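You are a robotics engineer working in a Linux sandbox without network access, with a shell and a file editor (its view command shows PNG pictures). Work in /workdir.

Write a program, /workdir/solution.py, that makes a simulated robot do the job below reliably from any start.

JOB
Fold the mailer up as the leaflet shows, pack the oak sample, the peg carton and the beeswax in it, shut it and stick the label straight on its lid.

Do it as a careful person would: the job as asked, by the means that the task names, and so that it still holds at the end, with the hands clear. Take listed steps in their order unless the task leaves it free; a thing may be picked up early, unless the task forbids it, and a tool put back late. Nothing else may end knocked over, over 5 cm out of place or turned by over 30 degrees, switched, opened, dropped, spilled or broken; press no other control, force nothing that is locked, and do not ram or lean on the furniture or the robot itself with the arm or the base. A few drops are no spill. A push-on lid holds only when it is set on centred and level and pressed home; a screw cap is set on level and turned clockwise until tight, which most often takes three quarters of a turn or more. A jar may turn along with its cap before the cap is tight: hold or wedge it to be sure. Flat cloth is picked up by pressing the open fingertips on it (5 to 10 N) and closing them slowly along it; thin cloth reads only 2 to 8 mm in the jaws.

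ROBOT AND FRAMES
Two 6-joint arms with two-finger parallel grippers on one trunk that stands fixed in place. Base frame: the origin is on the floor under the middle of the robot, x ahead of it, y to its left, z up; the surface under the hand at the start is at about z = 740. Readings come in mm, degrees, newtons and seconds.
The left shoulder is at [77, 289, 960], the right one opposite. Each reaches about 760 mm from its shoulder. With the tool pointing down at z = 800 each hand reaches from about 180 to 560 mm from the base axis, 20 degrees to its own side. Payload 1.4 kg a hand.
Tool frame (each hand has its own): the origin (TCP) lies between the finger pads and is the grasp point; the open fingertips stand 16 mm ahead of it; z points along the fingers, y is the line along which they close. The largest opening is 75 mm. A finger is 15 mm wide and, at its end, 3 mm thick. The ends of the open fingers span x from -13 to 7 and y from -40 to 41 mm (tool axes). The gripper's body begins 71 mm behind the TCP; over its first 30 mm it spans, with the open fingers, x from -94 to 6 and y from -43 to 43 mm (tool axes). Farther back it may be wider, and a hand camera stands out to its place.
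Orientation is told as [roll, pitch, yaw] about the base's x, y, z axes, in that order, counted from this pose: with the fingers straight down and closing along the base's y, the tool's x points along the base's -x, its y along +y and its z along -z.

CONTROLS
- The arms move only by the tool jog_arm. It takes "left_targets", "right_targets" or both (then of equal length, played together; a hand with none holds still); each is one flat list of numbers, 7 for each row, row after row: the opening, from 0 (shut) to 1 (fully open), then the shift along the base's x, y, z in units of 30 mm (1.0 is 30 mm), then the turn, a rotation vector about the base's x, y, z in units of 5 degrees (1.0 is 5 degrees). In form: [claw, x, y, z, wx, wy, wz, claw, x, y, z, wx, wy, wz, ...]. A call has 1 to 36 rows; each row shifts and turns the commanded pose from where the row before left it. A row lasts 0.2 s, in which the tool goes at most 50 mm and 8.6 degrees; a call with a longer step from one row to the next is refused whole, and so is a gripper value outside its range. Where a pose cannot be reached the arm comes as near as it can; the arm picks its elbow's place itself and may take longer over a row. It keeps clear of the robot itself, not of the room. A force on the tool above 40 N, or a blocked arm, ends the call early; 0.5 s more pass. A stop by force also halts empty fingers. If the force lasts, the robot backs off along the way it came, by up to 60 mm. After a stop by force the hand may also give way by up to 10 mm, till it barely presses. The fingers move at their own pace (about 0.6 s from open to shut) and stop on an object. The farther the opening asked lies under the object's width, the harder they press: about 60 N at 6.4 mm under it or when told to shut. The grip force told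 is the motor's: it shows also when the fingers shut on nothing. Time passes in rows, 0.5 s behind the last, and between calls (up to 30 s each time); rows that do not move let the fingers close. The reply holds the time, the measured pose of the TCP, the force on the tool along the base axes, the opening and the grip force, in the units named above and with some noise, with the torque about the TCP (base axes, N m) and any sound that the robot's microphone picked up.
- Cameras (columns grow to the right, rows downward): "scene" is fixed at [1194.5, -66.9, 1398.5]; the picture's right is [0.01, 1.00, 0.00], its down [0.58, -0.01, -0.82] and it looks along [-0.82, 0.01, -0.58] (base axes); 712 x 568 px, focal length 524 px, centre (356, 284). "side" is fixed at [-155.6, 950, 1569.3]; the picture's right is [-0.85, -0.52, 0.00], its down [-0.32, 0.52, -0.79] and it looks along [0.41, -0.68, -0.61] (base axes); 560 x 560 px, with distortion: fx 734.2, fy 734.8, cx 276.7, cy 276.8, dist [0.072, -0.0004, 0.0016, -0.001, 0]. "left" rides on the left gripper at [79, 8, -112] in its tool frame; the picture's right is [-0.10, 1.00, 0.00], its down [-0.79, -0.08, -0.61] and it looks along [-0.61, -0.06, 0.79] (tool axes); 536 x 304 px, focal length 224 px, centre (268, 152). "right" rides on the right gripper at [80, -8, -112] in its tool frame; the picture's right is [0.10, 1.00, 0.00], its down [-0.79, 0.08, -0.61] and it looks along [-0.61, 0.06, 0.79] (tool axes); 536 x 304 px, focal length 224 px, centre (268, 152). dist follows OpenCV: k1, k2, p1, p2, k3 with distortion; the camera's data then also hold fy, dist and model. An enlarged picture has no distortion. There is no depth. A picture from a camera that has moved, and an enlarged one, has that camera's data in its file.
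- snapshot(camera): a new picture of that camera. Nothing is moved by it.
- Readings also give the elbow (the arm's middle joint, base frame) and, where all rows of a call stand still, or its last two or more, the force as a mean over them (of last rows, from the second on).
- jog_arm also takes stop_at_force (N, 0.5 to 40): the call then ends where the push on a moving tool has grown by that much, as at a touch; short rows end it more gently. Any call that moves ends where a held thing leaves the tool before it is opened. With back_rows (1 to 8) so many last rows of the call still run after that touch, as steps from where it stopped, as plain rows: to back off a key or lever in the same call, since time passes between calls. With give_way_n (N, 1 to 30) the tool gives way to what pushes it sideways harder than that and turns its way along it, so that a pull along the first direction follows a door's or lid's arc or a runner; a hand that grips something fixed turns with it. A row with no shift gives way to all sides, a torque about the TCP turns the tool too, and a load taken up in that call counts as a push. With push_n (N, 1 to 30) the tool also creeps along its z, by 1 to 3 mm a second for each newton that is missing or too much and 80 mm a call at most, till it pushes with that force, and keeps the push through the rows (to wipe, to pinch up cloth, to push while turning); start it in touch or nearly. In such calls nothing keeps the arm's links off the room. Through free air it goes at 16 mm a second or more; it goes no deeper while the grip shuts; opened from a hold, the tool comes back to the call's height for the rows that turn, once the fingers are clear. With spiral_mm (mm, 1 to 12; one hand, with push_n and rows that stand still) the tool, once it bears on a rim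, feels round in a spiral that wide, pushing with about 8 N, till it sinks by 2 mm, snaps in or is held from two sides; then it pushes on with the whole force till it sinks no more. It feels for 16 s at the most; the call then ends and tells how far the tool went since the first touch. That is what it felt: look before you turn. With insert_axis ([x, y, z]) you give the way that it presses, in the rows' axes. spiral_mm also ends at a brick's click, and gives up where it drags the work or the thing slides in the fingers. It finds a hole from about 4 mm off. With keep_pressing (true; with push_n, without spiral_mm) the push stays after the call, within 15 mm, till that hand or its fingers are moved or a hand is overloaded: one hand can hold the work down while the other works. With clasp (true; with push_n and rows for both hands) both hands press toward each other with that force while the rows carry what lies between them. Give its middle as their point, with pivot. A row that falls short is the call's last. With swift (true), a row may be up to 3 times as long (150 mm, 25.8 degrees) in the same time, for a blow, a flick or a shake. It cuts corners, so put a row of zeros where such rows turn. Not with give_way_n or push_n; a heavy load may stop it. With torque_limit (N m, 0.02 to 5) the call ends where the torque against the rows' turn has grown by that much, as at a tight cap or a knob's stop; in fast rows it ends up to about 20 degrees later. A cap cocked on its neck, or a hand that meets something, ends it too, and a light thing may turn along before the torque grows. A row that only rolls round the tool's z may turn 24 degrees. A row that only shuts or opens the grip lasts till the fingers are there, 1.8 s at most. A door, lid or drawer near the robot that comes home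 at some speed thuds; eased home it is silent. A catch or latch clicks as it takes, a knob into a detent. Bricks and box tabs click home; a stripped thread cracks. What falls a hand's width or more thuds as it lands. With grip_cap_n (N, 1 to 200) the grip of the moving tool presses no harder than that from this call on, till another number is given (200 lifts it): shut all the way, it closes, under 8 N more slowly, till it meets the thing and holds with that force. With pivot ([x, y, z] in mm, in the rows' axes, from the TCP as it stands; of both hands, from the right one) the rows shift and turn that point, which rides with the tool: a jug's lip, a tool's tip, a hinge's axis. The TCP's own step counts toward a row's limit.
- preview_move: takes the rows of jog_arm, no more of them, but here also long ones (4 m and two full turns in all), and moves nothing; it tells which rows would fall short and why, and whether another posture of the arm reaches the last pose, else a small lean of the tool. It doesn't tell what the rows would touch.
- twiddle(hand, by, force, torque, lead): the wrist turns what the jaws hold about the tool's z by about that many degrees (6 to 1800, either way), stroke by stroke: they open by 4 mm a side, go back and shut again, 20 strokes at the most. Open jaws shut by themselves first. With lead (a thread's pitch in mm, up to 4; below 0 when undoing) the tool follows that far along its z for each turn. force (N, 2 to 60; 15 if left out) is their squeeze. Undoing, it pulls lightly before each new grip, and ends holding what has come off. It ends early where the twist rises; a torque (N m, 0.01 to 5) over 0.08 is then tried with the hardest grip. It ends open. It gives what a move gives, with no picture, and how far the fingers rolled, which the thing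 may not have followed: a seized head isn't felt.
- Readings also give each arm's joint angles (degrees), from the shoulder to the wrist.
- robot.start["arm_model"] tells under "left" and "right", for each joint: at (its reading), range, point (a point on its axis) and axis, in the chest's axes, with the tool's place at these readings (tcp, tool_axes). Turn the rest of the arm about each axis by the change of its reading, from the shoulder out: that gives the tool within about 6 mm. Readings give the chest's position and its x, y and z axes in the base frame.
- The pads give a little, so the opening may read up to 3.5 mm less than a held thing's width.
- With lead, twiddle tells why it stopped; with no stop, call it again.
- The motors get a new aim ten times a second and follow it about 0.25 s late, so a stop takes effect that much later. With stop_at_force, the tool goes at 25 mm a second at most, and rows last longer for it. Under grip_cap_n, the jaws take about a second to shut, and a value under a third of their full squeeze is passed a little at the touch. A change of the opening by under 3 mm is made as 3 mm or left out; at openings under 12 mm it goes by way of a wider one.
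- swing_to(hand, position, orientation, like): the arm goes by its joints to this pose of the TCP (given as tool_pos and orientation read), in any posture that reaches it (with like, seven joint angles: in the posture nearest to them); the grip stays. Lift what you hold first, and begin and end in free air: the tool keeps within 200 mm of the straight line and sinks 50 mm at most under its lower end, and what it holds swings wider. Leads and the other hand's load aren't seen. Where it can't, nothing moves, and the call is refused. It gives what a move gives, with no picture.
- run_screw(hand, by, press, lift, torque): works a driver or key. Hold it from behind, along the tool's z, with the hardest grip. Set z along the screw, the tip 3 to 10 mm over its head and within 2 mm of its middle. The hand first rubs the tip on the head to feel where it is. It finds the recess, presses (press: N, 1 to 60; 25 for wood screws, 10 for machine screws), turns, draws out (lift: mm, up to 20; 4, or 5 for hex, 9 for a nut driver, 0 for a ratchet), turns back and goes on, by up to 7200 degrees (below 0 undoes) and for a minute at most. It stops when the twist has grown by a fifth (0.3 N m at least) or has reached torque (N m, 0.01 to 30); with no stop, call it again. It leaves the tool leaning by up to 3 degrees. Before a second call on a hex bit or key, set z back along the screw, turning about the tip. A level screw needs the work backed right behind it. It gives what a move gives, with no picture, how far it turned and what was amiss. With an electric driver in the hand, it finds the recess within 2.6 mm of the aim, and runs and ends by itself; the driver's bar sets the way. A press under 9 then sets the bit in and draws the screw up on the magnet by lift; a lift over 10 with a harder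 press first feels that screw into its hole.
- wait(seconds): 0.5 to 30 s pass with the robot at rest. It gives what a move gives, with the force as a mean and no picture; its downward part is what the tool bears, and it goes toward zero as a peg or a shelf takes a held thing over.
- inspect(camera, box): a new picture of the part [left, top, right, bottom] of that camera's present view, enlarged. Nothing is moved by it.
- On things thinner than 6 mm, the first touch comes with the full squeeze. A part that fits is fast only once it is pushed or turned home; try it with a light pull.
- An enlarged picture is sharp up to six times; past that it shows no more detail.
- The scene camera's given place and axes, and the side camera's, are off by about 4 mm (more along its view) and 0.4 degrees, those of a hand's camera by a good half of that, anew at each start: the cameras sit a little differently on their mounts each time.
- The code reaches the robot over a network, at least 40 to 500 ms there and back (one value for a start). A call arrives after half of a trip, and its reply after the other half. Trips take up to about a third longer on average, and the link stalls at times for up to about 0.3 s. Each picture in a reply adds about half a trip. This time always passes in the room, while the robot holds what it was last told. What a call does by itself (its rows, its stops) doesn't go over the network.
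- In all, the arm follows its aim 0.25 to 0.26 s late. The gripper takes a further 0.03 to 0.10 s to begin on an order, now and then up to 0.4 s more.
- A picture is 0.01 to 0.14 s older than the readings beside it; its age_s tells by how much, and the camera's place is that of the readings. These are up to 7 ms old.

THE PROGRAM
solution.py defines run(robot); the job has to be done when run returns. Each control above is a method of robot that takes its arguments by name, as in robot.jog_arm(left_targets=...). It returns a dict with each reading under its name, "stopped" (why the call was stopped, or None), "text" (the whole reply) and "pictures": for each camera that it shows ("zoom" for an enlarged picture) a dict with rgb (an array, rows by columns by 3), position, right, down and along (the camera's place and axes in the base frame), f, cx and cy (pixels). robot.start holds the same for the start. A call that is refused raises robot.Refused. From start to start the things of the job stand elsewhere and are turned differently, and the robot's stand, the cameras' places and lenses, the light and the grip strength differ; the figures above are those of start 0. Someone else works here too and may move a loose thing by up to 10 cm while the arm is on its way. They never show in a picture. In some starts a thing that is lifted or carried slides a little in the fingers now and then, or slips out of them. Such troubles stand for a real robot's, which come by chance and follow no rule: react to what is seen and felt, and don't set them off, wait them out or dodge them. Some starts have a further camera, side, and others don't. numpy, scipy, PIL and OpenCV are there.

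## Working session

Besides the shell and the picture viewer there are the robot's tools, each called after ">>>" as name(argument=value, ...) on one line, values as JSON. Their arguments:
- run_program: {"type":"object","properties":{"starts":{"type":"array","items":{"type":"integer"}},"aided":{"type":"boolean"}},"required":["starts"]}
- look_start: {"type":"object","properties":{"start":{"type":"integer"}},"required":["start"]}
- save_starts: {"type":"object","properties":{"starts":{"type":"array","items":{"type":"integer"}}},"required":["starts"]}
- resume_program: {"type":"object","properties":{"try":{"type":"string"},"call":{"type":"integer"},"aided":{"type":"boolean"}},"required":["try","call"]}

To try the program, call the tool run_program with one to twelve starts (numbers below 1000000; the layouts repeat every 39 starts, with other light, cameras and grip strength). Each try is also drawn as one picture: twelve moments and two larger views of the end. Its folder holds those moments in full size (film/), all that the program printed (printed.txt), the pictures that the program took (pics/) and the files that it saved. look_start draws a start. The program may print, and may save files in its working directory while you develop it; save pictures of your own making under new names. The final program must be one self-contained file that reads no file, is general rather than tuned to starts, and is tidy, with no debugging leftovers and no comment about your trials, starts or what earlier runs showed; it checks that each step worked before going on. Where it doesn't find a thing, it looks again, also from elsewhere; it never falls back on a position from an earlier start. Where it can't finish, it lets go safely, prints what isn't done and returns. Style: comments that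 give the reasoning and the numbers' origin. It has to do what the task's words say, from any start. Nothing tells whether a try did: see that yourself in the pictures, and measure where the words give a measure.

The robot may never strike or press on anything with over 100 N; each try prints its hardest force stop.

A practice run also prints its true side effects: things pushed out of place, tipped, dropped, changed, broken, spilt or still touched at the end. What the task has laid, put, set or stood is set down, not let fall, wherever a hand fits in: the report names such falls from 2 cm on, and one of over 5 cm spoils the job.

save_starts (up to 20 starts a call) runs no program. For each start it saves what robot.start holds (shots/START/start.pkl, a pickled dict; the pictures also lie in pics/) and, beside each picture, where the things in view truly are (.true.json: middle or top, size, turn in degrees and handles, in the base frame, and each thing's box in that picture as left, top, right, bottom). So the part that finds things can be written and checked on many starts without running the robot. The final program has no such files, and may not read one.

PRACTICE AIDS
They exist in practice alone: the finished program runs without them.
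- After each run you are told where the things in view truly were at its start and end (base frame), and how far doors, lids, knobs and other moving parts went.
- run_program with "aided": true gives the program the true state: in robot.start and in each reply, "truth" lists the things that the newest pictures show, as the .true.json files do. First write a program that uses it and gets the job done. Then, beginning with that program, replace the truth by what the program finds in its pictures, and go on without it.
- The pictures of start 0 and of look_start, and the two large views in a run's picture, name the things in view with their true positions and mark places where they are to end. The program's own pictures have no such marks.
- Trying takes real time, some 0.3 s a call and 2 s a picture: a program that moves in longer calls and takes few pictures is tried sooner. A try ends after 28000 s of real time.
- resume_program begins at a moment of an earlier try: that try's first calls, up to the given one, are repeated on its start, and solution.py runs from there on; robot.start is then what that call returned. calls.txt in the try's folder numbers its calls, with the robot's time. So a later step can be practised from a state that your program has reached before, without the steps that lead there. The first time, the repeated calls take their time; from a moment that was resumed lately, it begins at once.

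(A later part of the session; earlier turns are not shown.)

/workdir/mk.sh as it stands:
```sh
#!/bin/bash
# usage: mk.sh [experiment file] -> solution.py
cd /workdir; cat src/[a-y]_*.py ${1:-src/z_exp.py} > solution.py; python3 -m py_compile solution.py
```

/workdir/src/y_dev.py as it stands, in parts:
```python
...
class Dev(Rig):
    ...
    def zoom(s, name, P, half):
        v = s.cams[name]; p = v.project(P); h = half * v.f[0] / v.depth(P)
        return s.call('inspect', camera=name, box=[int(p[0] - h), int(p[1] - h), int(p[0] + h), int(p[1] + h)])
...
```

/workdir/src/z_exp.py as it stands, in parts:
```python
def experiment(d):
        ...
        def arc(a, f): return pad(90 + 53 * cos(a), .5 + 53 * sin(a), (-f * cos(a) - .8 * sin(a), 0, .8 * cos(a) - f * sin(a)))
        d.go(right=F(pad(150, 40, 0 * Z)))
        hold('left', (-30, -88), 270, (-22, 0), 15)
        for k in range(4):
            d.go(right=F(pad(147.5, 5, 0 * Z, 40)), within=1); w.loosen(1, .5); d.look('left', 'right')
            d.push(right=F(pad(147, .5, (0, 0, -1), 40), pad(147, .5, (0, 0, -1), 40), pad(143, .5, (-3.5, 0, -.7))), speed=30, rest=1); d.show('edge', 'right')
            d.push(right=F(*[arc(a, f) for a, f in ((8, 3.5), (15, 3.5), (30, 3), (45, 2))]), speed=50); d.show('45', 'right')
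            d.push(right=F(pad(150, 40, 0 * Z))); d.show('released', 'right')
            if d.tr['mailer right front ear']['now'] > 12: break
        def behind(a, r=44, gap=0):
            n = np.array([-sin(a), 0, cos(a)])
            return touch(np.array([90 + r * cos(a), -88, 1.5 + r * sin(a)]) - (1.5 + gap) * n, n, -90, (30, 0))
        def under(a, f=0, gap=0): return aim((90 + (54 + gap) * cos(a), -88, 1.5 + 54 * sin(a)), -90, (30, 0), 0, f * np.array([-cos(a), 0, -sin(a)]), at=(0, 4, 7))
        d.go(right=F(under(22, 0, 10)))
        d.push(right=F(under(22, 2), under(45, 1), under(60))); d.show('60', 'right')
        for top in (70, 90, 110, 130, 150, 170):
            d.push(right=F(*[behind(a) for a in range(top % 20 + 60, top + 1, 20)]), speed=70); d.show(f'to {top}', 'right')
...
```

```bash
cd /workdir && cat src/b_see.py src/c_world.py; cat caps.py; cat tools.py mont.py
```

```text
# ---------------------------------------------------------------- pictures

def balanced(rgb):
    """Takes out a camera's colour cast: the wooden table gets 0.68 of its red as blue, the card 2.2 times."""
    red, green, blue = rgb[::3, ::3].reshape(-1, 3).T + 1
    tints = []
    for ratio, kind in ((0.68, (red > 1.2 * blue) & (red > 70) & (green > 0.75 * red) & (green < 0.97 * red)),
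                        (2.2, (blue > 1.65 * red) & (blue > 55) & (green > 1.25 * red))):
        if kind.mean() > 0.03:
            tints.append(np.median(blue[kind] / red[kind]) / ratio)
    tint = np.clip(np.mean(tints), 0.8, 1.25) if tints else 1.0
    return rgb * np.float32([tint ** 0.5, 1, tint ** -0.5])


class View:
    """A picture with its camera."""

    def __init__(self, picture):
        self.rgb = balanced(np.asarray(picture["rgb"]).astype(np.float32))
        axes = np.array([picture["right"], picture["down"], picture["along"]], float).T
        self.told = pose(Rotation.from_matrix(axes).as_matrix(), picture["position"])
        self.camera = self.told
        self.f = np.array([picture["f"], picture.get("fy", picture["f"])])
        self.centre = np.array([picture["cx"], picture["cy"]]) - 0.5
        self.dist = picture.get("dist")
        self.size = np.array(self.rgb.shape[1::-1])

    def project(self, points):
        d = apply(inverse(self.camera), points)
        xy = d[..., :2] / np.maximum(d[..., 2:], 1e-3)
        if self.dist is not None:
            k1, k2, p1, p2, k3 = self.dist
            x, y = xy[..., 0], xy[..., 1]
            r2 = np.minimum(x * x + y * y, 2.0)
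            k = 1 + r2 * (k1 + r2 * (k2 + r2 * k3))
            xy = np.stack([x * k + 2 * p1 * x * y + p2 * (r2 + 2 * x * x),
                           y * k + 2 * p2 * x * y + p1 * (r2 + 2 * y * y)], -1)
        return xy * self.f + self.centre

    def depth(self, points):
        return (np.asarray(points, float) - self.camera[:3, 3]) @ self.camera[:3, 2]

    def shows(self, points, margin=0):
        p = self.project(points)
        return (self.depth(points) > 30) & np.all((p >= margin) & (p <= self.size - 1 - margin), -1)


def pick(image, pixels):
    """The image's values at a table of pixels; not a number outside of it."""
    p = np.clip(pixels, -99, 9999).astype(np.float32)
    return cv2.remap(image, p[..., 0], p[..., 1], cv2.INTER_LINEAR,
                     borderMode=cv2.BORDER_CONSTANT, borderValue=(np.nan,) * 3)


def robust_step(J, misses, width, prior, start):
    """Least squares that pays little heed to misses far over `width`; `prior` pulls start + step to zero."""
    step = np.zeros(len(start))
    for _ in range(6):
        weight = 1 / (1 + ((misses - J @ step) / width) ** 2) ** 2 / (2 * width) ** 2
        information = J.T @ (J * weight[:, None]) + prior
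        step = np.linalg.solve(information, J.T @ (weight * misses) - prior @ start)
    return step, information


def nominal_mount(hand):
    s = 1 if hand == "left" else -1
    axes = [[-0.0975 * s, 0.9952, 0], [-0.7871, -0.077 * s, -0.612], [-0.6091, -0.0597 * s, 0.7908]]
    return pose(Rotation.from_matrix(np.array(axes).T).as_matrix(), (79.5, 7.75 * s, -111.35))


# A finger's outline as its camera sees it, in tool axes with y counted from the pad.
FINGER_BACK = [(6, y, z) for y, z in ((2.67, 14), (3.01, 12), (3.35, 10), (3.89, 7), (4.42, 4), (5.14, 0), (5.84, -4),
                                      (6.55, -8), (7.51, -12), (9.15, -16), (10.83, -20), (12.51, -24), (14.18, -28))]
FINGER_PAD = [(x, 0, z) for x, z in ((-8.12, 13), (-9.93, 11), (-12.52, 8), (-16.12, 4), (-19.13, 0), (-21.68, -4),
                                     (-24.24, -8), (-26.82, -12), (-29.42, -16), (-31.94, -20))]
FINGER_END = [(6, 1.5, 15.49)]


def find_mount(view, hand):
    """Where the camera truly sits in the tool's frame, from the outline of the dark, fully open fingers."""
    nominal = nominal_mount(hand)
    bright = view.rgb.max(2)
    lines = [(np.array(line) + 37.5 * Y) * (1, s, 1) for s in (1, -1) for line in (FINGER_BACK, FINGER_PAD, FINGER_END)]
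    view.camera = nominal
    normals = []
    for line, sense in zip(lines, (1, -1, 0, -1, 1, 0)):
        across = np.gradient(view.project(line), axis=0)[:, ::-1] * (1, -1) if sense else np.array([[0, -1.0]])
        normals += [unit(a) * (sense * np.sign(a[0]) or 1) for a in across]
    points, normals = np.concatenate(lines), np.array(normals)

    def pixels(error):
        view.camera = nudge(error, nominal[:3, 3]) @ nominal
        return view.project(points)

    error = np.zeros(6)
    for reach in (14, 12, 8, 4, 2):
        p = pixels(error)
        steps = np.arange(-reach - 3, reach + 3.1, 0.5)
        line = pick(bright, p[:, None] + normals[:, None] * steps[:, None])
        rise = line[:, 4:] - line[:, :-4]
        contrast = rise / (line[:, :-4] + 15)
        near = contrast[:, 3:-3].argmax(1)[:, None] + np.arange(7)
        weight = np.maximum(np.take_along_axis(rise, near, 1), 1e-3) ** 2
        misses = (weight * steps[near + 2]).sum(1) / weight.sum(1)
        J = np.stack([((pixels(error + e / 20) - p) * normals).sum(1) * 20 for e in np.eye(6)], 1)
        clear = contrast.max(1) > 0.15
        error = error + robust_step(J[clear], misses[clear], reach / 8,
                                    np.diag(np.array([3, 3, 3, 0.2, 0.2, 0.2]) ** -2), error)[0]
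    return nudge(error, nominal[:3, 3]) @ nominal, np.mean(clear & (np.abs(misses) < 0.6))


def hand_mask(view, tool, width):
    """The part of a picture that a gripper covers."""
    mask = np.zeros(view.size[::-1], np.uint8)
    blade = np.array([(7, -1, 17), (7, 4, 17), (-8, -1, 17), (7, 10, -12), (7, 31, -62), (-57, -1, -26), (7, -1, -62),
                      (-98, -1, -44), (-98, 28, -62), (-98, -1, -62)]) + width / 2 * Y
    body = [(x, y, z) for x in (7, -98) for y in (-56, 56) for z in (-60, -100)]
    for part in (blade, blade * (1, -1, 1), body):
        points = apply(tool, part)
        if view.depth(points).min() > 5:
            hull = cv2.convexHull(np.round(np.clip(view.project(points), -3000, 3000)).astype(np.int32))
            cv2.fillConvexPoly(mask, hull, 1)
    return mask


def first_card(frames, eye, points):
    """How far beyond each point the ray from the eye first meets the blank (mm; below 0 in front of it)."""
    nearest = np.full(len(points), np.inf)
    for k, frame in enumerate(frames.values()):
        back = inverse(frame)
        origin, rays = apply(back, eye), (points - eye) @ back[:3, :3].T
        t = (CARD / 2 - origin[2]) / np.where(np.abs(rays[:, 2]) < 1e-6, 1e-6, rays[:, 2])
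        hit = (t > 0) & (owner_at(origin + rays * t[:, None]) == k + 1)
        nearest[hit] = np.minimum(nearest[hit], t[hit])
    return (nearest - 1) * np.linalg.norm(points - eye, axis=1)


class Edges:
    """The blank's edges that a view should show, and where it does show them."""

    def __init__(self, view, frames, hidden):
        eye = view.camera[:3, 3]
        T = np.array(list(frames.values()))[EDGE_PANEL]
        middle = np.einsum("nij,nj->ni", T[:, :3, :3], EDGE_POINT) + T[:, :3, 3]
        out = np.einsum("nij,nj->ni", T[:, :3, :3], EDGE_NORMAL)
        sight = (eye - middle) / np.linalg.norm(eye - middle, axis=1, keepdims=True)
        facing = (sight * T[:, :3, 2]).sum(1)
        points = middle + T[:, :3, 2] * np.sign(facing)[:, None] * CARD / 2
        across = np.cross(np.cross(T[:, :3, 2], out), sight)
        across /= np.maximum(np.linalg.norm(across, axis=1, keepdims=True), 1e-9)
        across *= np.sign((across * out).sum(1))[:, None]
        scale = view.f[0] / np.maximum(view.depth(points), 1)
        # Against more card an edge shows only by its brown cut face, if that is over a pixel wide.
        gap = np.maximum(3.5, 2.5 / scale)[:, None]
        bare = np.isinf(first_card(frames, eye, points + across * gap))
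        cut_width = -CARD * np.sign(facing) * (across * T[:, :3, 2]).sum(1) * scale
        keep = view.shows(points, 4) & (np.abs(facing) > 0.17) & (first_card(frames, eye, points) > -4)
        keep &= bare | (EDGE_CUT & (cut_width > 1.2))
        pixels = view.project(points)
        ij = np.clip(np.round(pixels), 0, view.size - 1).astype(int)
        keep &= hidden[ij[:, 1], ij[:, 0]] == 0
        self.panel, self.points, self.bare = EDGE_PANEL[keep], points[keep], bare[keep]
        self.pixels = pixels[keep]
        along = view.project(self.points + np.cross(T[keep, :3, 2], out[keep]) / 10) - self.pixels
        normal = along[:, ::-1] * (1, -1) / np.maximum(np.linalg.norm(along, axis=1, keepdims=True), 1e-9)
        # Pixels along the normal for each millimetre that a point moves along x, y and z.
        slope = np.stack([((view.project(self.points + e / 10) - self.pixels) * normal).sum(1) * 10 for e in (X, Y, Z)], 1)
        sense = np.sign((slope * across[keep]).sum(1))[:, None]
        self.normal, self.scale = normal * sense, np.linalg.norm(slope, axis=1)
        self.across = slope * sense / self.scale[:, None]

    def search(self, view, reach):
        """For each point, how many mm outward the nearest end of the blue lies, and whether there is one in reach."""
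        n = int(min(self.scale.max() * reach, 100)) + 8
        steps = np.arange(-n, n + 1)
        line = pick(view.rgb, self.pixels[:, None] + self.normal[:, None] * steps[:, None])
        # Wood and cut edges have 0.68 of their red as blue, so this is near zero on both.
        blue = line[..., 2] - 0.68 * line[..., 0]
        card = line[..., 2] > 1.45 * line[..., 0] + 3
        warm = line[..., 0] > 1.12 * line[..., 2] + 2
        k = np.arange(3, len(steps) - 7)
        level = np.where(self.bare, 0.5, 0.62)[:, None] * (blue[:, k - 2] + blue[:, k - 3]) / 2
        edge = card[:, k - 2] & card[:, k - 3] & (blue[:, k] >= level) & (blue[:, k + 1] < level)
        # Grey beyond an edge is the robot in front of the card.
        edge &= np.where(self.bare[:, None], warm[:, k + 2] | warm[:, k + 4] | warm[:, k + 7],
                         warm[:, k + 1] | warm[:, k + 2] | card[:, k + 4] | card[:, k + 7])
        distance = np.where(edge, np.abs(steps[k] + 0.5), np.inf)
        best, rows = distance.argmin(1), np.arange(len(distance))
        a, b = blue[rows, k[best]], blue[rows, k[best] + 1]
        offset = steps[k[best]] + (a - level[rows, best]) / np.maximum(a - b, 1e-3)
        found = distance.min(1) < np.maximum(self.scale * reach, 2)
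        return np.where(found, offset, 0) / self.scale, found


# ---------------------------------------------------------------- what is known

class World:
    """A Kalman filter over the errors of both arms, the fixed cameras, the mailer's place and its creases."""

    def __init__(self, start):
        self.chains = {hand: Chain(start, hand) for hand in HANDS}
        spread = {"mailer": [30, 30, 10], "creases": [0.2] * len(CREASES)}
        for hand in HANDS:
            spread[hand, "joints"] = [1, 1.5, 1.5, 3, 3, 3]
            spread[hand, "base"] = [10, 10, 8, 0.7, 0.7, 0.7]
            spread[hand, "tool"] = [1, 1, 1]
            spread[hand, "sag"] = [0.15, 0.15, 0.2]
            spread[hand, "play"] = [0.04, 0.03, 0.03, 0.07, 0.07, 0.07]
            spread[hand, "drift"] = DRIFT
        for camera in ("scene", "side"):
            spread[camera] = [5, 5, 5, 0.4, 0.4, 0.4]
        ends = np.cumsum([len(s) for s in spread.values()])
        self.at = {key: np.arange(end - len(s), end) for (key, s), end in zip(spread.items(), ends)}
        self.x = np.zeros(ends[-1])
        self.P = np.diag(np.concatenate(list(spread.values())) ** 2.0)
        for hand in HANDS:
            self.x[self.at[hand, "sag"]] = (0.28, 0.1, 0.42)
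            self.x[self.at[hand, "play"]] = (-0.14, -0.02, 0, -0.03, -0.04, -0.08)
        self.mounts = {hand: nominal_mount(hand) for hand in HANDS}
        self.last_seen_at = {hand: self.chains[hand].at for hand in HANDS}

    def floor(self):
        x, y, yaw = self.x[self.at["mailer"]]
        return shift(x, y, TABLE) @ spin(Z, yaw)

    def angles(self):
        return dict(zip(CREASES, self.x[self.at["creases"]]))

    def frames(self):
        return panel_frames(self.floor(), self.angles())

    def reset(self, index, values, spread):
        self.x[index] = values
        self.P[index, :] = self.P[:, index] = 0
        self.P[index, index] = np.square(spread)

    def expect(self, crease, angle, spread):
        self.reset(self.at["creases"][[CREASES.index(crease)]], angle, spread)

    def loosen(self, mm, degrees):
        """The mailer may have slid by about that much."""
        index = self.at["mailer"]
        self.P[index, index] += np.square([mm, mm, degrees])

    def sag(self, hand, q):
        """What each of the three pitch joints bears: the reach of the next joint's middle, in units of 250 mm."""
        tool, points, axes = self.chains[hand].forward(q)
        middles = np.array([points[3], (points[3] + points[5]) / 2, (points[5] + tool[:3, 3]) / 2])
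        return np.cross(middles - points[1:4], -Z) @ axes[1] / (250, 250, 100)

    def correction(self, hand, q, way):
        """The pose that carries the tool from where it is read to where it is."""
        chain, x, at = self.chains[hand], self.x, self.at
        error = x[at[hand, "joints"]] + x[at[hand, "drift"]] + x[at[hand, "play"]] * way
        error[1:4] += x[at[hand, "sag"]] * self.sag(hand, q)
        return (nudge(x[at[hand, "base"]], chain.points[0]) @ chain.forward(q + error)[0]
                @ shift(*x[at[hand, "tool"]]) @ inverse(chain.forward(q)[0]))

    def place(self, view):
        """Sets the view's camera; returns a point and how the camera moves about it with each unknown."""
        A = np.zeros((6, len(self.x)))
        if view.name not in HANDS:
            about = view.told[:3, 3]
            view.camera = nudge(self.x[self.at[view.name]], about) @ view.told
            A[:, self.at[view.name]] = np.eye(6)
            return about, A
        hand, chain = view.name, self.chains[view.name]
        tool = self.correction(hand, view.q, view.way) @ view.told @ inverse(nominal_mount(hand))
        view.camera = tool @ self.mounts[hand]
        J = chain.jacobian(view.q)
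        A[:, self.at[hand, "joints"]] = A[:, self.at[hand, "drift"]] = J
        A[:, self.at[hand, "sag"]] = J[:, 1:4] * self.sag(hand, view.q)
        A[:, self.at[hand, "play"]] = J * view.way
        A[:, self.at[hand, "base"]] = np.eye(6)
        A[:3, self.at[hand, "base"][3:]] = np.radians(np.cross(np.eye(3), tool[:3, 3] - chain.points[0])).T
        A[:3, self.at[hand, "tool"]] = tool[:3, :3]
        return tool[:3, 3], A

    def wander(self, hand, q):
        """The part of an arm's error that no model holds fades as the arm leaves the place where it was seen."""
        kept = 0.8 * np.exp(-np.linalg.norm(q - self.last_seen_at[hand]) / 60)
        index = self.at[hand, "drift"]
        self.x[index] *= kept
        self.P[index, :] *= kept
        self.P[:, index] *= kept
        self.P[index, index] += (1 - kept ** 2) * np.square(DRIFT)
        self.last_seen_at[hand] = q

    def misses(self, view, reach):
        """How far the view's edges lie from where they are expected, and how the unknowns move them."""
        about, A = self.place(view)
        frames = self.frames()
        edges = Edges(view, frames, view.hidden)
        if len(edges.points) == 0:
            return edges, np.zeros((0, len(self.x))), np.zeros(0), np.zeros(0, bool)
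        misses, found = edges.search(view, reach)
        points, across = edges.points, edges.across
        J = -np.hstack([across, np.radians(np.cross(points - about, across))]) @ A
        J[:, self.at["mailer"]] = np.c_[across[:, :2], np.radians(np.cross(points - frames["floor"][:3, 3], across)[:, 2])]
        for k, name in enumerate(CREASES):
            _, at, axis, _ = PANELS[name]
            rides = np.array([name in lineage(panel) for panel in PANELS])[edges.panel]
            moment = np.radians(np.cross(points - apply(frames[name], at), across)) @ frames[name][:3, :3] @ axis
            J[:, self.at["creases"][k]] = moment * rides
        return edges, J, misses, found

    def fit(self, views, reaches=(12, 8, 5, 3, 2, 2)):
        """Moves the unknowns till the blank's edges lie on those in the views. Returns the share that does."""
        for view in views:
            if view.name in HANDS:
                self.wander(view.name, view.q)
        before, prior = self.x.copy(), np.linalg.inv(self.P)
        for reach in reaches:
            parts = [self.misses(view, reach) for view in views]
            J, misses, found = (np.concatenate([part[k] for part in parts]) for k in (1, 2, 3))
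            step, information = robust_step(J[found], misses[found], reach / 3, prior, self.x - before)
            self.x = self.x + step
        self.P = np.linalg.inv(information)
        for view in views:
            self.place(view)
        good = found & (np.abs(misses - J @ step) < 1.2)
        return good.sum(), len(good)


DRIFT = [0.08, 0.1, 0.1, 0.2, 0.2, 0.2]
"""The robot's own clearance check, as fitted from previews (0 = refused, +-4 mm)."""
from capsfit import links
from dv import *
SETS=[np.load(f'/workdir/tmp/spheres{k}.npy') for k in(1,2)]
SETS=[np.vstack([s,s[s[:,0]==1]+(1,0,0,0,0)]) for s in SETS]
NAMES=['palm','finger','finger','w5','w4','fore']
def balls(Lk,s): T=Lk[s[:,0].astype(int)]; return np.einsum('kij,kj->ki',T[:,:3,:3],s[:,1:4])+T[:,:3,3]
def gap(La,Lb):
    out=[]
    for s in SETS:
        d=np.linalg.norm(balls(La,s)[:,None]-balls(Lb,s),axis=2)-s[:,4][:,None]-s[:,4]; i,j=np.unravel_index(d.argmin(),d.shape); out.append((d.min(),NAMES[int(s[i,0])],NAMES[int(s[j,0])]))
    return (np.mean([o[0] for o in out]),)+min(out)[1:]
def bar(Lk,box=((-60,-430,800),(150,430,865))):
    s=np.vstack(SETS); p=balls(Lk,s); d=np.linalg.norm(np.maximum(np.maximum(box[0]-p,p-box[1]),0),axis=1)-s[:,4]; return d.min(),NAMES[int(s[d.argmin(),0])]
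if __name__=='__main__':
    for f in sys.argv[1:]:
        D=pickle.load(open(f+'/log.pkl','rb')); ch={h:Chain(D['start'],h) for h in HANDS}; e=D['log'][-1]; r=e['r']
        print(gap(*[links(ch[h],ch[h].solve(e[h][0],ch[h].at)[0],r[h+'_width']) for h in HANDS]))
    out=pickle.load(open('tmp/samples.pkl','rb'))
    for box in (((-60,-430,800),(150,430,865)),((-60,-430,800),(140,430,865)),((-60,-430,780),(140,430,865)),((-60,-430,780),(140,430,875)),((-60,-430,780),(130,430,875))):
        print(box,np.percentile([bar(o[3],np.array(box))[0] for o in out if o[0]==2],[0,5,25,50,75,95,100]).round(),np.percentile([bar(o[3],np.array(box))[0] for o in out if o[0]==0],[0,1,5]).round())
import numpy as np, json, cv2, glob, pickle
from PIL import Image
def load(path):
    c=json.load(open(path.replace('.png','.json')))
    for k in('position','right','down','along'): c[k]=np.array(c[k],float)
    c['rgb']=np.array(Image.open(path).convert('RGB')); return c
def proj(c,P):
    d=np.asarray(P,float)-c['position']; z=d@c['along']
    return np.stack([c['cx']+c['f']*(d@c['right'])/z, c['cy']+c['f']*(d@c['down'])/z],-1)
def truth(i):
    d={}
    for f in glob.glob(f'/workdir/shots/{i}/pics/*.true.json'):
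        for t in json.load(open(f))['things']: d[t['name']]=t
    return d
def start(i): return pickle.load(open(f'/workdir/shots/{i}/start.pkl','rb'))
import sys
from PIL import Image, ImageDraw
def mont(files,out,cols=3,w=None):
    ims=[Image.open(f).convert('RGB') for f in files]
    if w: ims=[i.resize((w,int(i.height*w/i.width)),Image.LANCZOS) for i in ims]
    W=max(i.width for i in ims);H=max(i.height for i in ims)
    rows=(len(ims)+cols-1)//cols
    M=Image.new('RGB',(W*min(cols,len(ims)),H*rows))
    for k,i in enumerate(ims):
        M.paste(i,(W*(k%cols),H*(k//cols)))
        ImageDraw.Draw(M).text((W*(k%cols)+3,H*(k//cols)+3),files[k].split('/')[-1],fill=(255,255,0))
    M.save(out)
if __name__=='__main__':
    out=sys.argv[1];cols=int(sys.argv[2]);w=int(sys.argv[3])
    mont(sys.argv[4:],out,cols,w or None)
```

View /workdir/start0/pics/000_scene.png

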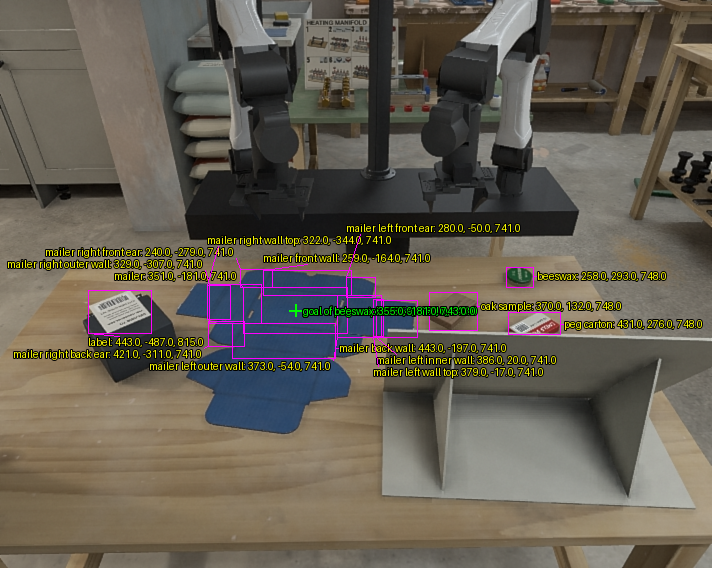

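```bash
cd /workdir && ls runs/ | tail -40; ls runs/003_start4/pics; ls tmp
```

```text
003_start4
004_start32
005_start32
006_start32
007_start32
008_start32
009_start32
009_start7
010_start19
010_start32
010_start7
011_start30
011_start32
011_start4
012_start26
012_start32
012_start7
012_start71
013_start46
013_start7
013_start71
014_start25
014_start64
015_start25
015_start64
016_start25
017_start25
017_start64
018_start25
018_start64
019_start19
019_start25
019_start64
020_start25
020_start64
000_left.json
000_left.png
000_right.json
000_right.png
000_scene.json
000_scene.png
000_side.json
000_side.png
001_zoom.json
001_zoom.png
002_zoom.json
002_zoom.png
003_zoom.json
003_zoom.png
004_zoom.json
004_zoom.png
005_zoom.json
005_zoom.png
006_zoom.json
006_zoom.png
007_zoom.json
007_zoom.png
008_zoom.json
008_zoom.png
009_zoom.json
009_zoom.png
010_zoom.json
010_zoom.png
011_zoom.json
011_zoom.png
012_zoom.json
012_zoom.png
013_zoom.json
013_zoom.png
014_zoom.json
014_zoom.png
a.png
b.png
bound.pkl
fake
layouts.png
links.pkl
m.png
o1
prev.py
rect.npy
samples.pkl
sc0.png
sc12.png
sc18.png
sc24.png
sc30.png
sc36.png
sc6.png
spheres1.npy
spheres2.npy
```

```bash
cd /workdir && python3 -c "
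from PIL import Image
import glob
for f in sorted(glob.glob('runs/003_start4/pics/*zoom.png')): print(f, Image.open(f).size)
"; python3 mont.py tmp/m.png 4 400 runs/003_start4/pics/0*_zoom.png
```

```text
runs/003_start4/pics/001_zoom.png (712, 568)
runs/003_start4/pics/002_zoom.png (712, 568)
runs/003_start4/pics/003_zoom.png (712, 568)
runs/003_start4/pics/004_zoom.png (712, 568)
runs/003_start4/pics/005_zoom.png (712, 568)
runs/003_start4/pics/006_zoom.png (712, 568)
runs/003_start4/pics/007_zoom.png (712, 568)
runs/003_start4/pics/008_zoom.png (712, 568)
runs/003_start4/pics/009_zoom.png (712, 568)
runs/003_start4/pics/010_zoom.png (712, 568)
runs/003_start4/pics/011_zoom.png (712, 568)
runs/003_start4/pics/012_zoom.png (712, 568)
runs/003_start4/pics/013_zoom.png (712, 568)
runs/003_start4/pics/014_zoom.png (712, 568)
```

View /workdir/tmp/m.png

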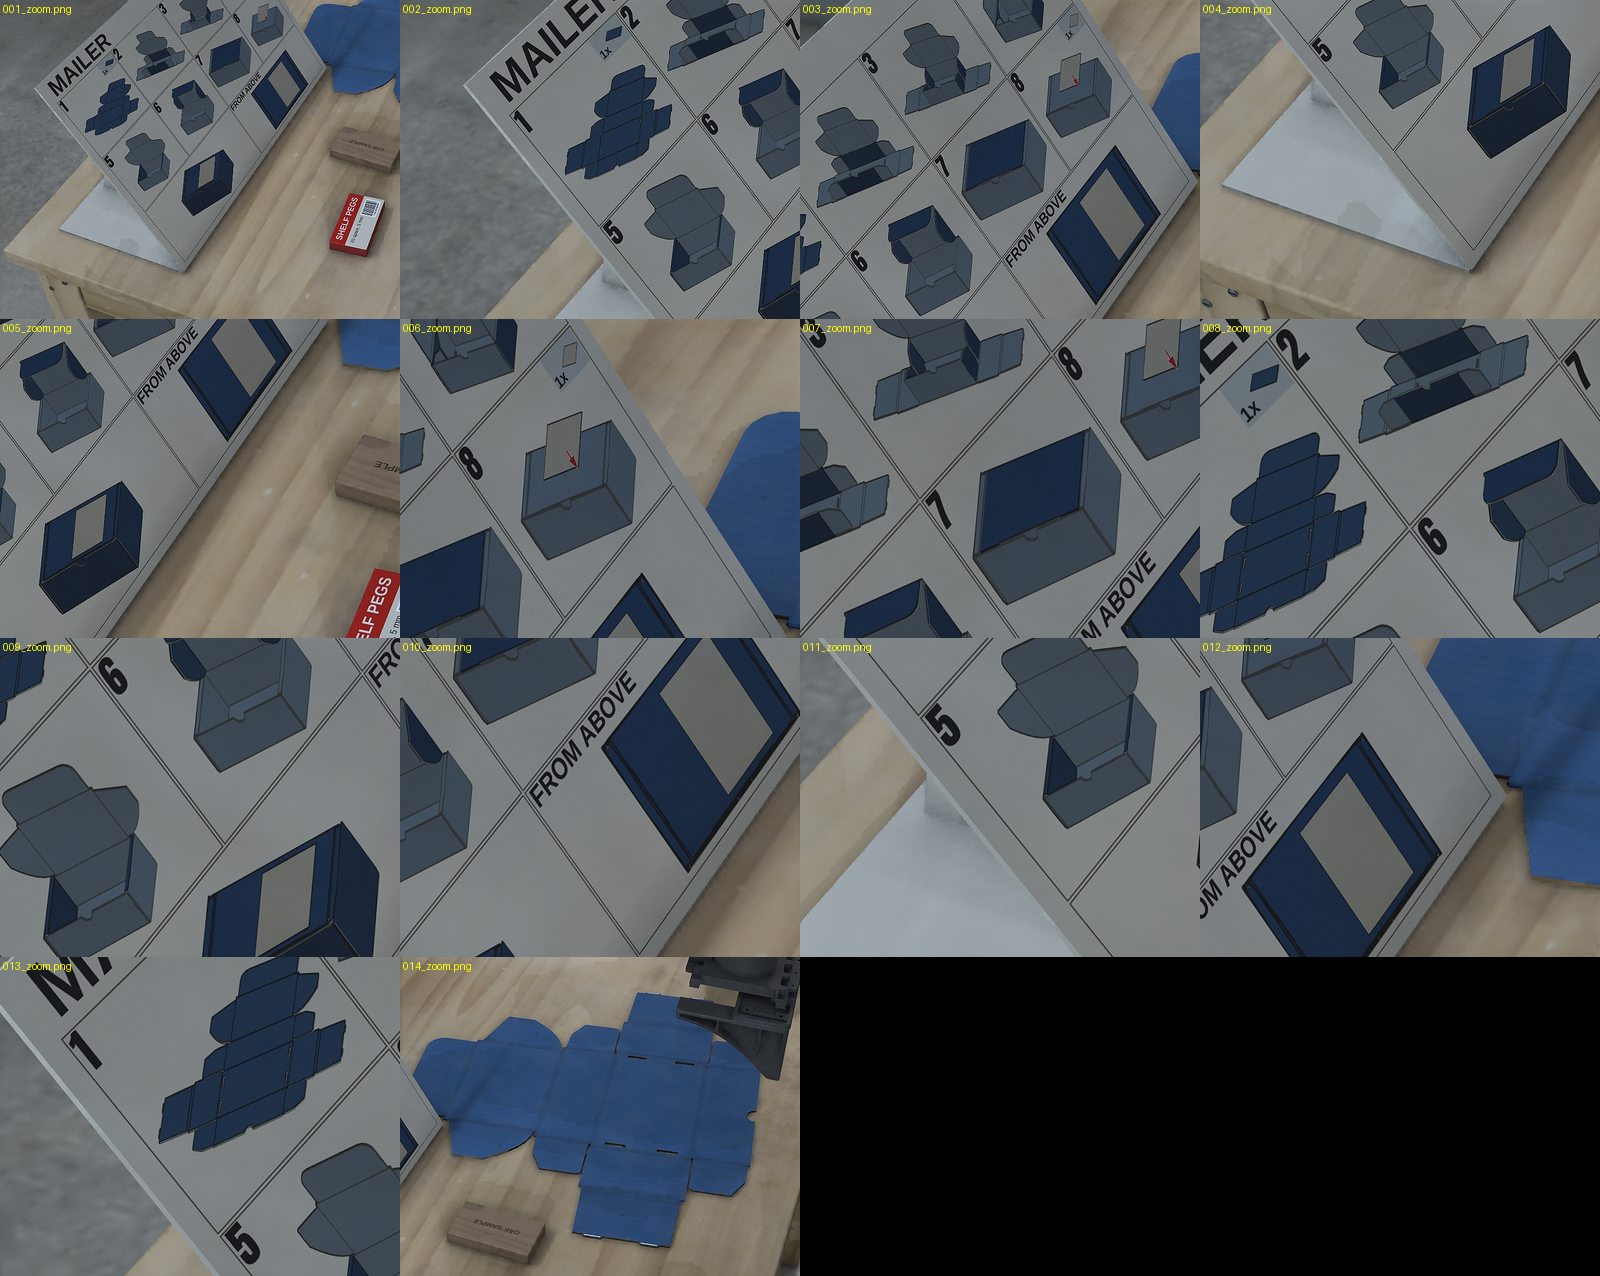

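```bash
cd /workdir && sed -i "s/if d.tr\['mailer right front ear'\]\['now'\] > 12: break/if d.tr.get('mailer right front ear', {}).get('now', 20) > 12: break/" src/z_exp.py && ./mk.sh && V=25 python3 fake.py 25
```

```text
start 25 cpu 1.4 38 t=67 waited: M=[405.0, -4.0
   22 ['right bar 12 palm'] < 23 t=27 60
   23 ['right bar 17 palm'] < 23 t=27 60
   25 ['right bar 18 palm'] < 25 t=29 released
   27 ['right bar 18 palm'] < 27 t=33 released
   29 ['right bar 18 palm'] < 29 t=38 released
   31 ['right bar 18 palm'] < 31 t=44 released
   34 ['right bar 18 palm'] < 34 t=50 released
   37 ['right bar 18 palm'] < 37 t=57 released
```

>>> run_program(starts=[25,64], aided=true)

```text
start 25: the program ran to its end; ended at 89 s after 47 calls; force stops 0; side effects: care box front is still touched; picture: runs/021_start25/film.png
truly, at the start (base frame, mm): mailer middle [405.0, -4.0, 741.0], turned -104.0 degrees; oak sample middle [526.0, 335.0, 748.0], turned -73.0 degrees; mailer inside top [409.0, -5.0, 743.0], turned -104.0 degrees; peg carton middle [276.0, 287.0, 748.0], turned -89.0 degrees; beeswax middle [357.0, 331.0, 748.0], turned -154.0 degrees; label middle [263.0, -355.0, 815.0], turned -83.0 degrees; label feeder middle [296.0, -351.0, 777.0], turned -83.0 degrees; mailer left front ear middle [344.0, 131.0, 741.0], turned to -0.0 degrees (shut 90.0, open 0.0); mailer left inner wall middle [455.0, 193.0, 741.0], turned to 0.0 degrees (shut 90.0, open 0.0); mailer left wall top middle [446.0, 157.0, 741.0], turned to 0.0 degrees (shut 90.0, open 0.0); mailer left outer wall middle [436.0, 120.0, 741.0], turned to -0.0 degrees (shut 90.0, open 0.0); mailer right inner wall middle [355.0, -201.0, 741.0], turned to 0.0 degrees (shut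 90.0, open 0.0); mailer right wall top middle [364.0, -165.0, 741.0], turned to 0.0 degrees (shut 90.0, open 0.0); mailer front wall middle [314.0, 19.0, 741.0], turned to 0.0 degrees (shut 90.0, open 0.0); mailer left back ear middle [523.0, 86.0, 741.0], turned to 0.0 degrees (shut 90.0, open 0.0); mailer right outer wall middle [373.0, -128.0, 741.0], turned to -0.0 degrees (shut 90.0, open 0.0)
truly, at the end (base frame, mm): mailer middle [405.0, -4.0, 742.0], turned -104.0 degrees; oak sample middle [526.0, 335.0, 748.0], turned -73.0 degrees; mailer inside top [409.0, -5.0, 743.0], turned -104.0 degrees; peg carton middle [276.0, 287.0, 748.0], turned -89.0 degrees; beeswax middle [357.0, 331.0, 748.0], turned -154.0 degrees; label middle [263.0, -355.0, 815.0], turned -83.0 degrees; mailer front wall middle [315.0, 19.0, 741.0], turned to -0.0 degrees (shut 90.0, open 0.0); mailer right front ear middle [294.0, -68.0, 768.0], turned to 91.1 degrees (shut 90.0, open 0.0); mailer left front ear middle [344.0, 131.0, 742.0], turned to 0.0 degrees (shut 90.0, open 0.0); mailer right wall top middle [364.0, -165.0, 742.0], turned to -0.0 degrees (shut 90.0, open 0.0); mailer right outer wall middle [373.0, -128.0, 742.0], turned to -0.0 degrees (shut 90.0, open 0.0); mailer right inner wall middle [355.0, -201.0, 742.0], turned to -0.0 degrees (shut 90.0, open 0.0); mailer left outer wall middle [436.0, 120.0, 742.0], turned to 0.0 degrees (shut 90.0, open 0.0); mailer left wall top middle [446.0, 157.0, 742.0], turned to -0.0 degrees (shut 90.0, open 0.0); mailer right back ear middle [466.0, -139.0, 742.0], turned to 0.0 degrees (shut 90.0, open 0.0); mailer back wall middle [496.0, -27.0, 742.0], turned to -0.0 degrees (shut 90.0, open 0.0)
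truly, parts that move: mailer left front ear turns from 90 (shut) to 0 (open) degrees: -0 at the start, -0 to -0 on the way, 0 at the end; mailer left inner wall turns from 90 (shut) to 0 (open) degrees: 0 at the start, 0 to 0 on the way, -0 at the end; mailer left wall top turns from 90 (shut) to 0 (open) degrees: 0 at the start, 0 to 0 on the way, -0 at the end; mailer left outer wall turns from 90 (shut) to 0 (open) degrees: -0 at the start, -0 to -0 on the way, 0 at the end; mailer right inner wall turns from 90 (shut) to 0 (open) degrees: 0 at the start, 0 to 0 on the way, -0 at the end; mailer right wall top turns from 90 (shut) to 0 (open) degrees: 0 at the start, 0 to 0 on the way, -0 at the end; mailer front wall turns from 90 (shut) to 0 (open) degrees: 0 at the start, 0 to 0 on the way, -0 at the end; mailer left back ear turns from 90 (shut) to 0 (open) degrees: 0 at the start, 0 to 0 on the way, 0 at the end

start 64: the program ran to its end; ended at 80 s after 49 calls; force stops 0; side effects: care box front is still touched; picture: runs/021_start64/film.png
truly, at the start (base frame, mm): mailer middle [405.0, -4.0, 741.0], turned -104.0 degrees; oak sample middle [526.0, 335.0, 748.0], turned -73.0 degrees; mailer inside top [409.0, -5.0, 743.0], turned -104.0 degrees; peg carton middle [276.0, 287.0, 748.0], turned -89.0 degrees; beeswax middle [357.0, 331.0, 748.0], turned -154.0 degrees; label middle [263.0, -355.0, 815.0], turned -83.0 degrees; label feeder middle [296.0, -351.0, 777.0], turned -83.0 degrees; mailer left front ear middle [344.0, 131.0, 741.0], turned to -0.0 degrees (shut 90.0, open 0.0); mailer left inner wall middle [455.0, 193.0, 741.0], turned to 0.0 degrees (shut 90.0, open 0.0); mailer left wall top middle [446.0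, 157.0, 741.0], turned to 0.0 degrees (shut 90.0, open 0.0); mailer left outer wall middle [436.0, 120.0, 741.0], turned to -0.0 degrees (shut 90.0, open 0.0); mailer right inner wall middle [355.0, -201.0, 741.0], turned to 0.0 degrees (shut 90.0, open 0.0); mailer front wall middle [314.0, 19.0, 741.0], turned to 0.0 degrees (shut 90.0, open 0.0); mailer right wall top middle [364.0, -165.0, 741.0], turned to 0.0 degrees (shut 90.0, open 0.0); mailer left back ear middle [523.0, 86.0, 741.0], turned to 0.0 degrees (shut 90.0, open 0.0); mailer right outer wall middle [373.0, -128.0, 741.0], turned to -0.0 degrees (shut 90.0, open 0.0)
truly, at the end (base frame, mm): mailer middle [405.0, -4.0, 742.0], turned -104.0 degrees; oak sample middle [526.0, 335.0, 748.0], turned -73.0 degrees; mailer inside top [409.0, -5.0, 743.0], turned -104.0 degrees; peg carton middle [276.0, 287.0, 748.0], turned -89.0 degrees; beeswax middle [357.0, 331.0, 748.0], turned -154.0 degrees; label middle [263.0, -355.0, 815.0], turned -83.0 degrees; mailer front wall middle [314.0, 19.0, 741.0], turned to -0.0 degrees (shut 90.0, open 0.0); mailer right front ear middle [293.0, -69.0, 768.0], turned to 88.5 degrees (shut 90.0, open 0.0); mailer left front ear middle [344.0, 131.0, 742.0], turned to 0.0 degrees (shut 90.0, open 0.0); mailer right outer wall middle [373.0, -128.0, 742.0], turned to -0.0 degrees (shut 90.0, open 0.0); mailer right wall top middle [364.0, -165.0, 742.0], turned to -0.0 degrees (shut 90.0, open 0.0); mailer right inner wall middle [355.0, -201.0, 742.0], turned to -0.0 degrees (shut 90.0, open 0.0); mailer left outer wall middle [436.0, 120.0, 742.0], turned to 0.0 degrees (shut 90.0, open 0.0); mailer left wall top middle [446.0, 157.0, 742.0], turned to -0.0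 degrees (shut 90.0, open 0.0); mailer right back ear middle [466.0, -139.0, 742.0], turned to -0.0 degrees (shut 90.0, open 0.0); mailer back wall middle [496.0, -27.0, 742.0], turned to -0.0 degrees (shut 90.0, open 0.0)
truly, parts that move: mailer left front ear turns from 90 (shut) to 0 (open) degrees: -0 at the start, -0 to -0 on the way, 0 at the end; mailer left inner wall turns from 90 (shut) to 0 (open) degrees: 0 at the start, 0 to 0 on the way, -0 at the end; mailer left wall top turns from 90 (shut) to 0 (open) degrees: 0 at the start, 0 to 0 on the way, -0 at the end; mailer left outer wall turns from 90 (shut) to 0 (open) degrees: -0 at the start, -0 to -0 on the way, 0 at the end; mailer right inner wall turns from 90 (shut) to 0 (open) degrees: 0 at the start, 0 to 0 on the way, -0 at the end; mailer front wall turns from 90 (shut) to 0 (open) degrees: 0 at the start, 0 to 0 on the way, -0 at the end; mailer right wall top turns from 90 (shut) to 0 (open) degrees: 0 at the start, 0 to 0 on the way, -0 at the end; mailer left back ear turns from 90 (shut) to 0 (open) degrees: 0 at the start, 0 to 0 on the way, 0 at the end
```

```bash
cd /workdir && grep -v "cal:" runs/021_start25/log.txt | cut -c1-220; grep -E "to |rele|wait" runs/021_start64/log.txt | sed 's/M=.*|//' | cut -c1-150
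```

```text
   look 3 ('left', 'right') 387/424 mailer [ 405.   -4. -104.] d [-0.   0.  -0.1] 
   look 6 ('left', 'right') 545/639 mailer [ 405.   -4. -104.] d [-0. -0.  0.] 
   look 9 ('left', 'right') 372/407 mailer [ 405.   -4. -104.] d [-0.  0.  0.] 
   look 12 ('left', 'right') 432/547 mailer [ 405.   -4. -104.] d [-0. -0.  0.] 
   look 20 ('left', 'right') 247/307 mailer [ 404.9   -3.9 -104. ] d [-0.1  0.1 -0. ] 
21 t=30 edge: M=[405.0, -4.0, 742.0],-104.0,0 | r at[143.  -88.2   1.4] err[-0.  -0.2  0.9] F[ 6.1 -2.2  1.6] w32.6 
22 t=32 45: M=[405.0, -4.0, 742.0],-104.0,0 | r at[118.3 -80.1  38.6] err[-9.2  7.9  0.6] F[ 1.6  0.2 -3. ] w32.3 rfe=5
23 t=33 released: M=[405.0, -4.0, 742.0],-104.0,0 | r at[149.9 -85.2  39.9] err[-0.1  2.8 -0.1] F[-4.9  3.3 -2.9] w32.3 rfe=5
   look 27 ('left', 'right') 226/303 mailer [ 404.9   -3.9 -104.1] d [-0. -0. -0.] 
28 t=38 edge: M=[405.0, -4.0, 742.0],-104.0,0 | r at[142.2 -88.6   1. ] err[-0.8 -0.6  0.5] F[ 7.1 -3.5  2.4] w32.6 rfe=4
29 t=40 45: M=[405.0, -4.0, 742.0],-104.0,0 | r at[127.4 -88.1  37.3] err[-0.1 -0.1 -0.7] F[ 2.1  0.3 -5. ] w32.3 rfe=46
30 t=42 released: M=[405.0, -4.0, 742.0],-104.0,0 | r at[151.4 -88.6  39.9] err[ 1.4 -0.6 -0.1] F[-5.7  3.3 -3.5] w32.3 rfe=19
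32 t=46 60: M=[405.0, -4.0, 742.0],-104.0,0 | r at[125.6 -88.5  45.6] err[ 8.6 -0.5 -2.7] F[ 3.4  0.  -2.1] w0.0 rfe=49
33 t=47 to 70: M=[405.0, -4.0, 742.0],-104.0,0 | r at[117.  -88.1  39.1] err[ 6.4 -0.1 -1.8] F[ 1.6 -0.1 -2.6] w0.0 rfe=59
34 t=49 released: M=[405.0, -4.0, 742.0],-104.0,0 | r at[139.1 -88.1  22.4] err[ 1.9 -0.1 -0.7] F[-1.9  0.9  2.3] w0.0 rfe=28
35 t=51 to 90: M=[405.0, -4.0, 742.0],-104.0,0 | r at[101.1 -91.2  41.1] err[ 5.7 -3.2 -4.4] F[ 4.7 -3.   2.1] w0.0 rfe=77
36 t=53 released: M=[405.0, -4.0, 742.0],-104.0,0 | r at[138.5 -88.   22.8] err[ 1.3  0.  -0.3] F[-1.2 -1.1  1.1] w0.0 rfe=38
37 t=55 to 110: M=[405.0, -4.0, 742.0],-104.0,0 | r at[ 82.9 -88.4  41.5] err[ 3.8 -0.4 -2.8] F[ 4.2 -1.   3.6] w0.0 rfe=103
38 t=58 released: M=[405.0, -4.0, 742.0],-104.0,0 | r at[138.4 -87.6  22.2] err[ 1.3  0.4 -0.9] F[-1.4 -0.5  2.4] w0.0 rfe=52
39 t=61 to 130: M=[405.0, -4.0, 742.0],-104.0,0 | r at[ 68.9 -88.9  34.4] err[ 4.8 -0.9 -2.8] F[ 5.3 -3.   1.5] w0.0 rfe=125
40 t=64 released: M=[405.0, -4.0, 742.0],-104.0,0 | r at[138.  -88.1  22.1] err[ 0.9 -0.1 -1. ] F[-1.1 -1.1  2.4] w0.0 rfe=64
41 t=67 to 150: M=[405.0, -4.0, 742.0],-104.0,0 | r at[ 56.6 -88.5  22.7] err[ 3.9 -0.5 -2.1] F[ 2.9 -0.3  3.8] w0.0 rfe=150
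43 t=71 released: M=[405.0, -4.0, 742.0],-104.0,0 | r at[137.2 -87.7  22. ] err[ 0.1  0.3 -1.1] F[-1.1 -0.7  2.4] w0.0 rfe=80
44 t=74 to 170: M=[405.0, -4.0, 742.0],-104.0,0 | r at[ 49.8 -87.6  11.1] err[ 2.6  0.4 -1. ] F[ 4.6 -2.   4.2] w0.0 rfe=170
46 t=78 released: M=[405.0, -4.0, 742.0],-104.0,0 | r at[138.4 -87.3  21.6] err[ 1.3  0.7 -1.5] F[-2.4  1.8  1.1] w0.0 rfe=91
47 t=89 waited: M=[405.0, -4.0, 742.0],-104.0,0 rfe=91
24 t=29 released:  r at[148.2 -86.6  40.9] err[-1.8  1.4  0.9] F[-4.8  2.5 -2. ] w32.2 rfe=9
32 t=37 released:  r at[149.5 -86.   39.7] err[-0.5  2.  -0.3] F[-5.6  4.3 -1.8] w32.2 rfe=18
35 t=41 to 70:  r at[117.4 -87.   38.9] err[ 6.8  1.  -1.9] F[ 2.4  0.8 -3.1] w0.0 rfe=58
36 t=43 released:  r at[137.6 -88.8  21. ] err[ 0.4 -0.8 -2.1] F[-1.  -0.7  2.1] w0.0 rfe=29
37 t=45 to 90:  r at[101.9 -89.6  42.3] err[ 6.5 -1.6 -3.2] F[ 3.6 -3.6  1.5] w0.0 rfe=75
38 t=47 released:  r at[135.7 -89.6  22. ] err[-1.5 -1.6 -1.1] F[-1.2 -0.5  2.9] w0.0 rfe=36
39 t=49 to 110:  r at[ 83.9 -88.6  41.3] err[ 4.8 -0.6 -3.1] F[ 3.9 -1.6  2.7] w0.0 rfe=101
40 t=51 released:  r at[137.7 -88.9  22.6] err[ 0.6 -0.9 -0.6] F[-1.   0.3  2.6] w0.0 rfe=50
41 t=54 to 130:  r at[ 69.1 -89.2  34.5] err[ 5.1 -1.2 -2.7] F[ 6.6 -3.2  3.2] w0.0 rfe=124
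42 t=57 released:  r at[137.5 -87.8  22. ] err[ 0.3  0.2 -1.2] F[-0.4 -2.   1.8] w0.0 rfe=63
43 t=60 to 150:  r at[ 55.1 -88.3  23.5] err[ 2.4 -0.3 -1.3] F[ 5.8 -4.4  2.8] w0.0 rfe=150
45 t=63 released:  r at[137.  -88.   21.9] err[-0.2  0.  -1.2] F[-1.7 -0.3  1.9] w0.0 rfe=78
46 t=66 to 170:  r at[ 49.3 -88.4  11.8] err[ 2.1 -0.4 -0.4] F[ 3.8 -2.7  2.8] w0.0 rfe=169
48 t=70 released:  r at[136.9 -88.8  23.1] err[-0.3 -0.8 -0.1] F[-1.3  0.5  2.7] w0.0 rfe=88
49 t=80 waited: M=[405.0, -4.0, 742.0],-104.0,0 rfe=88
```

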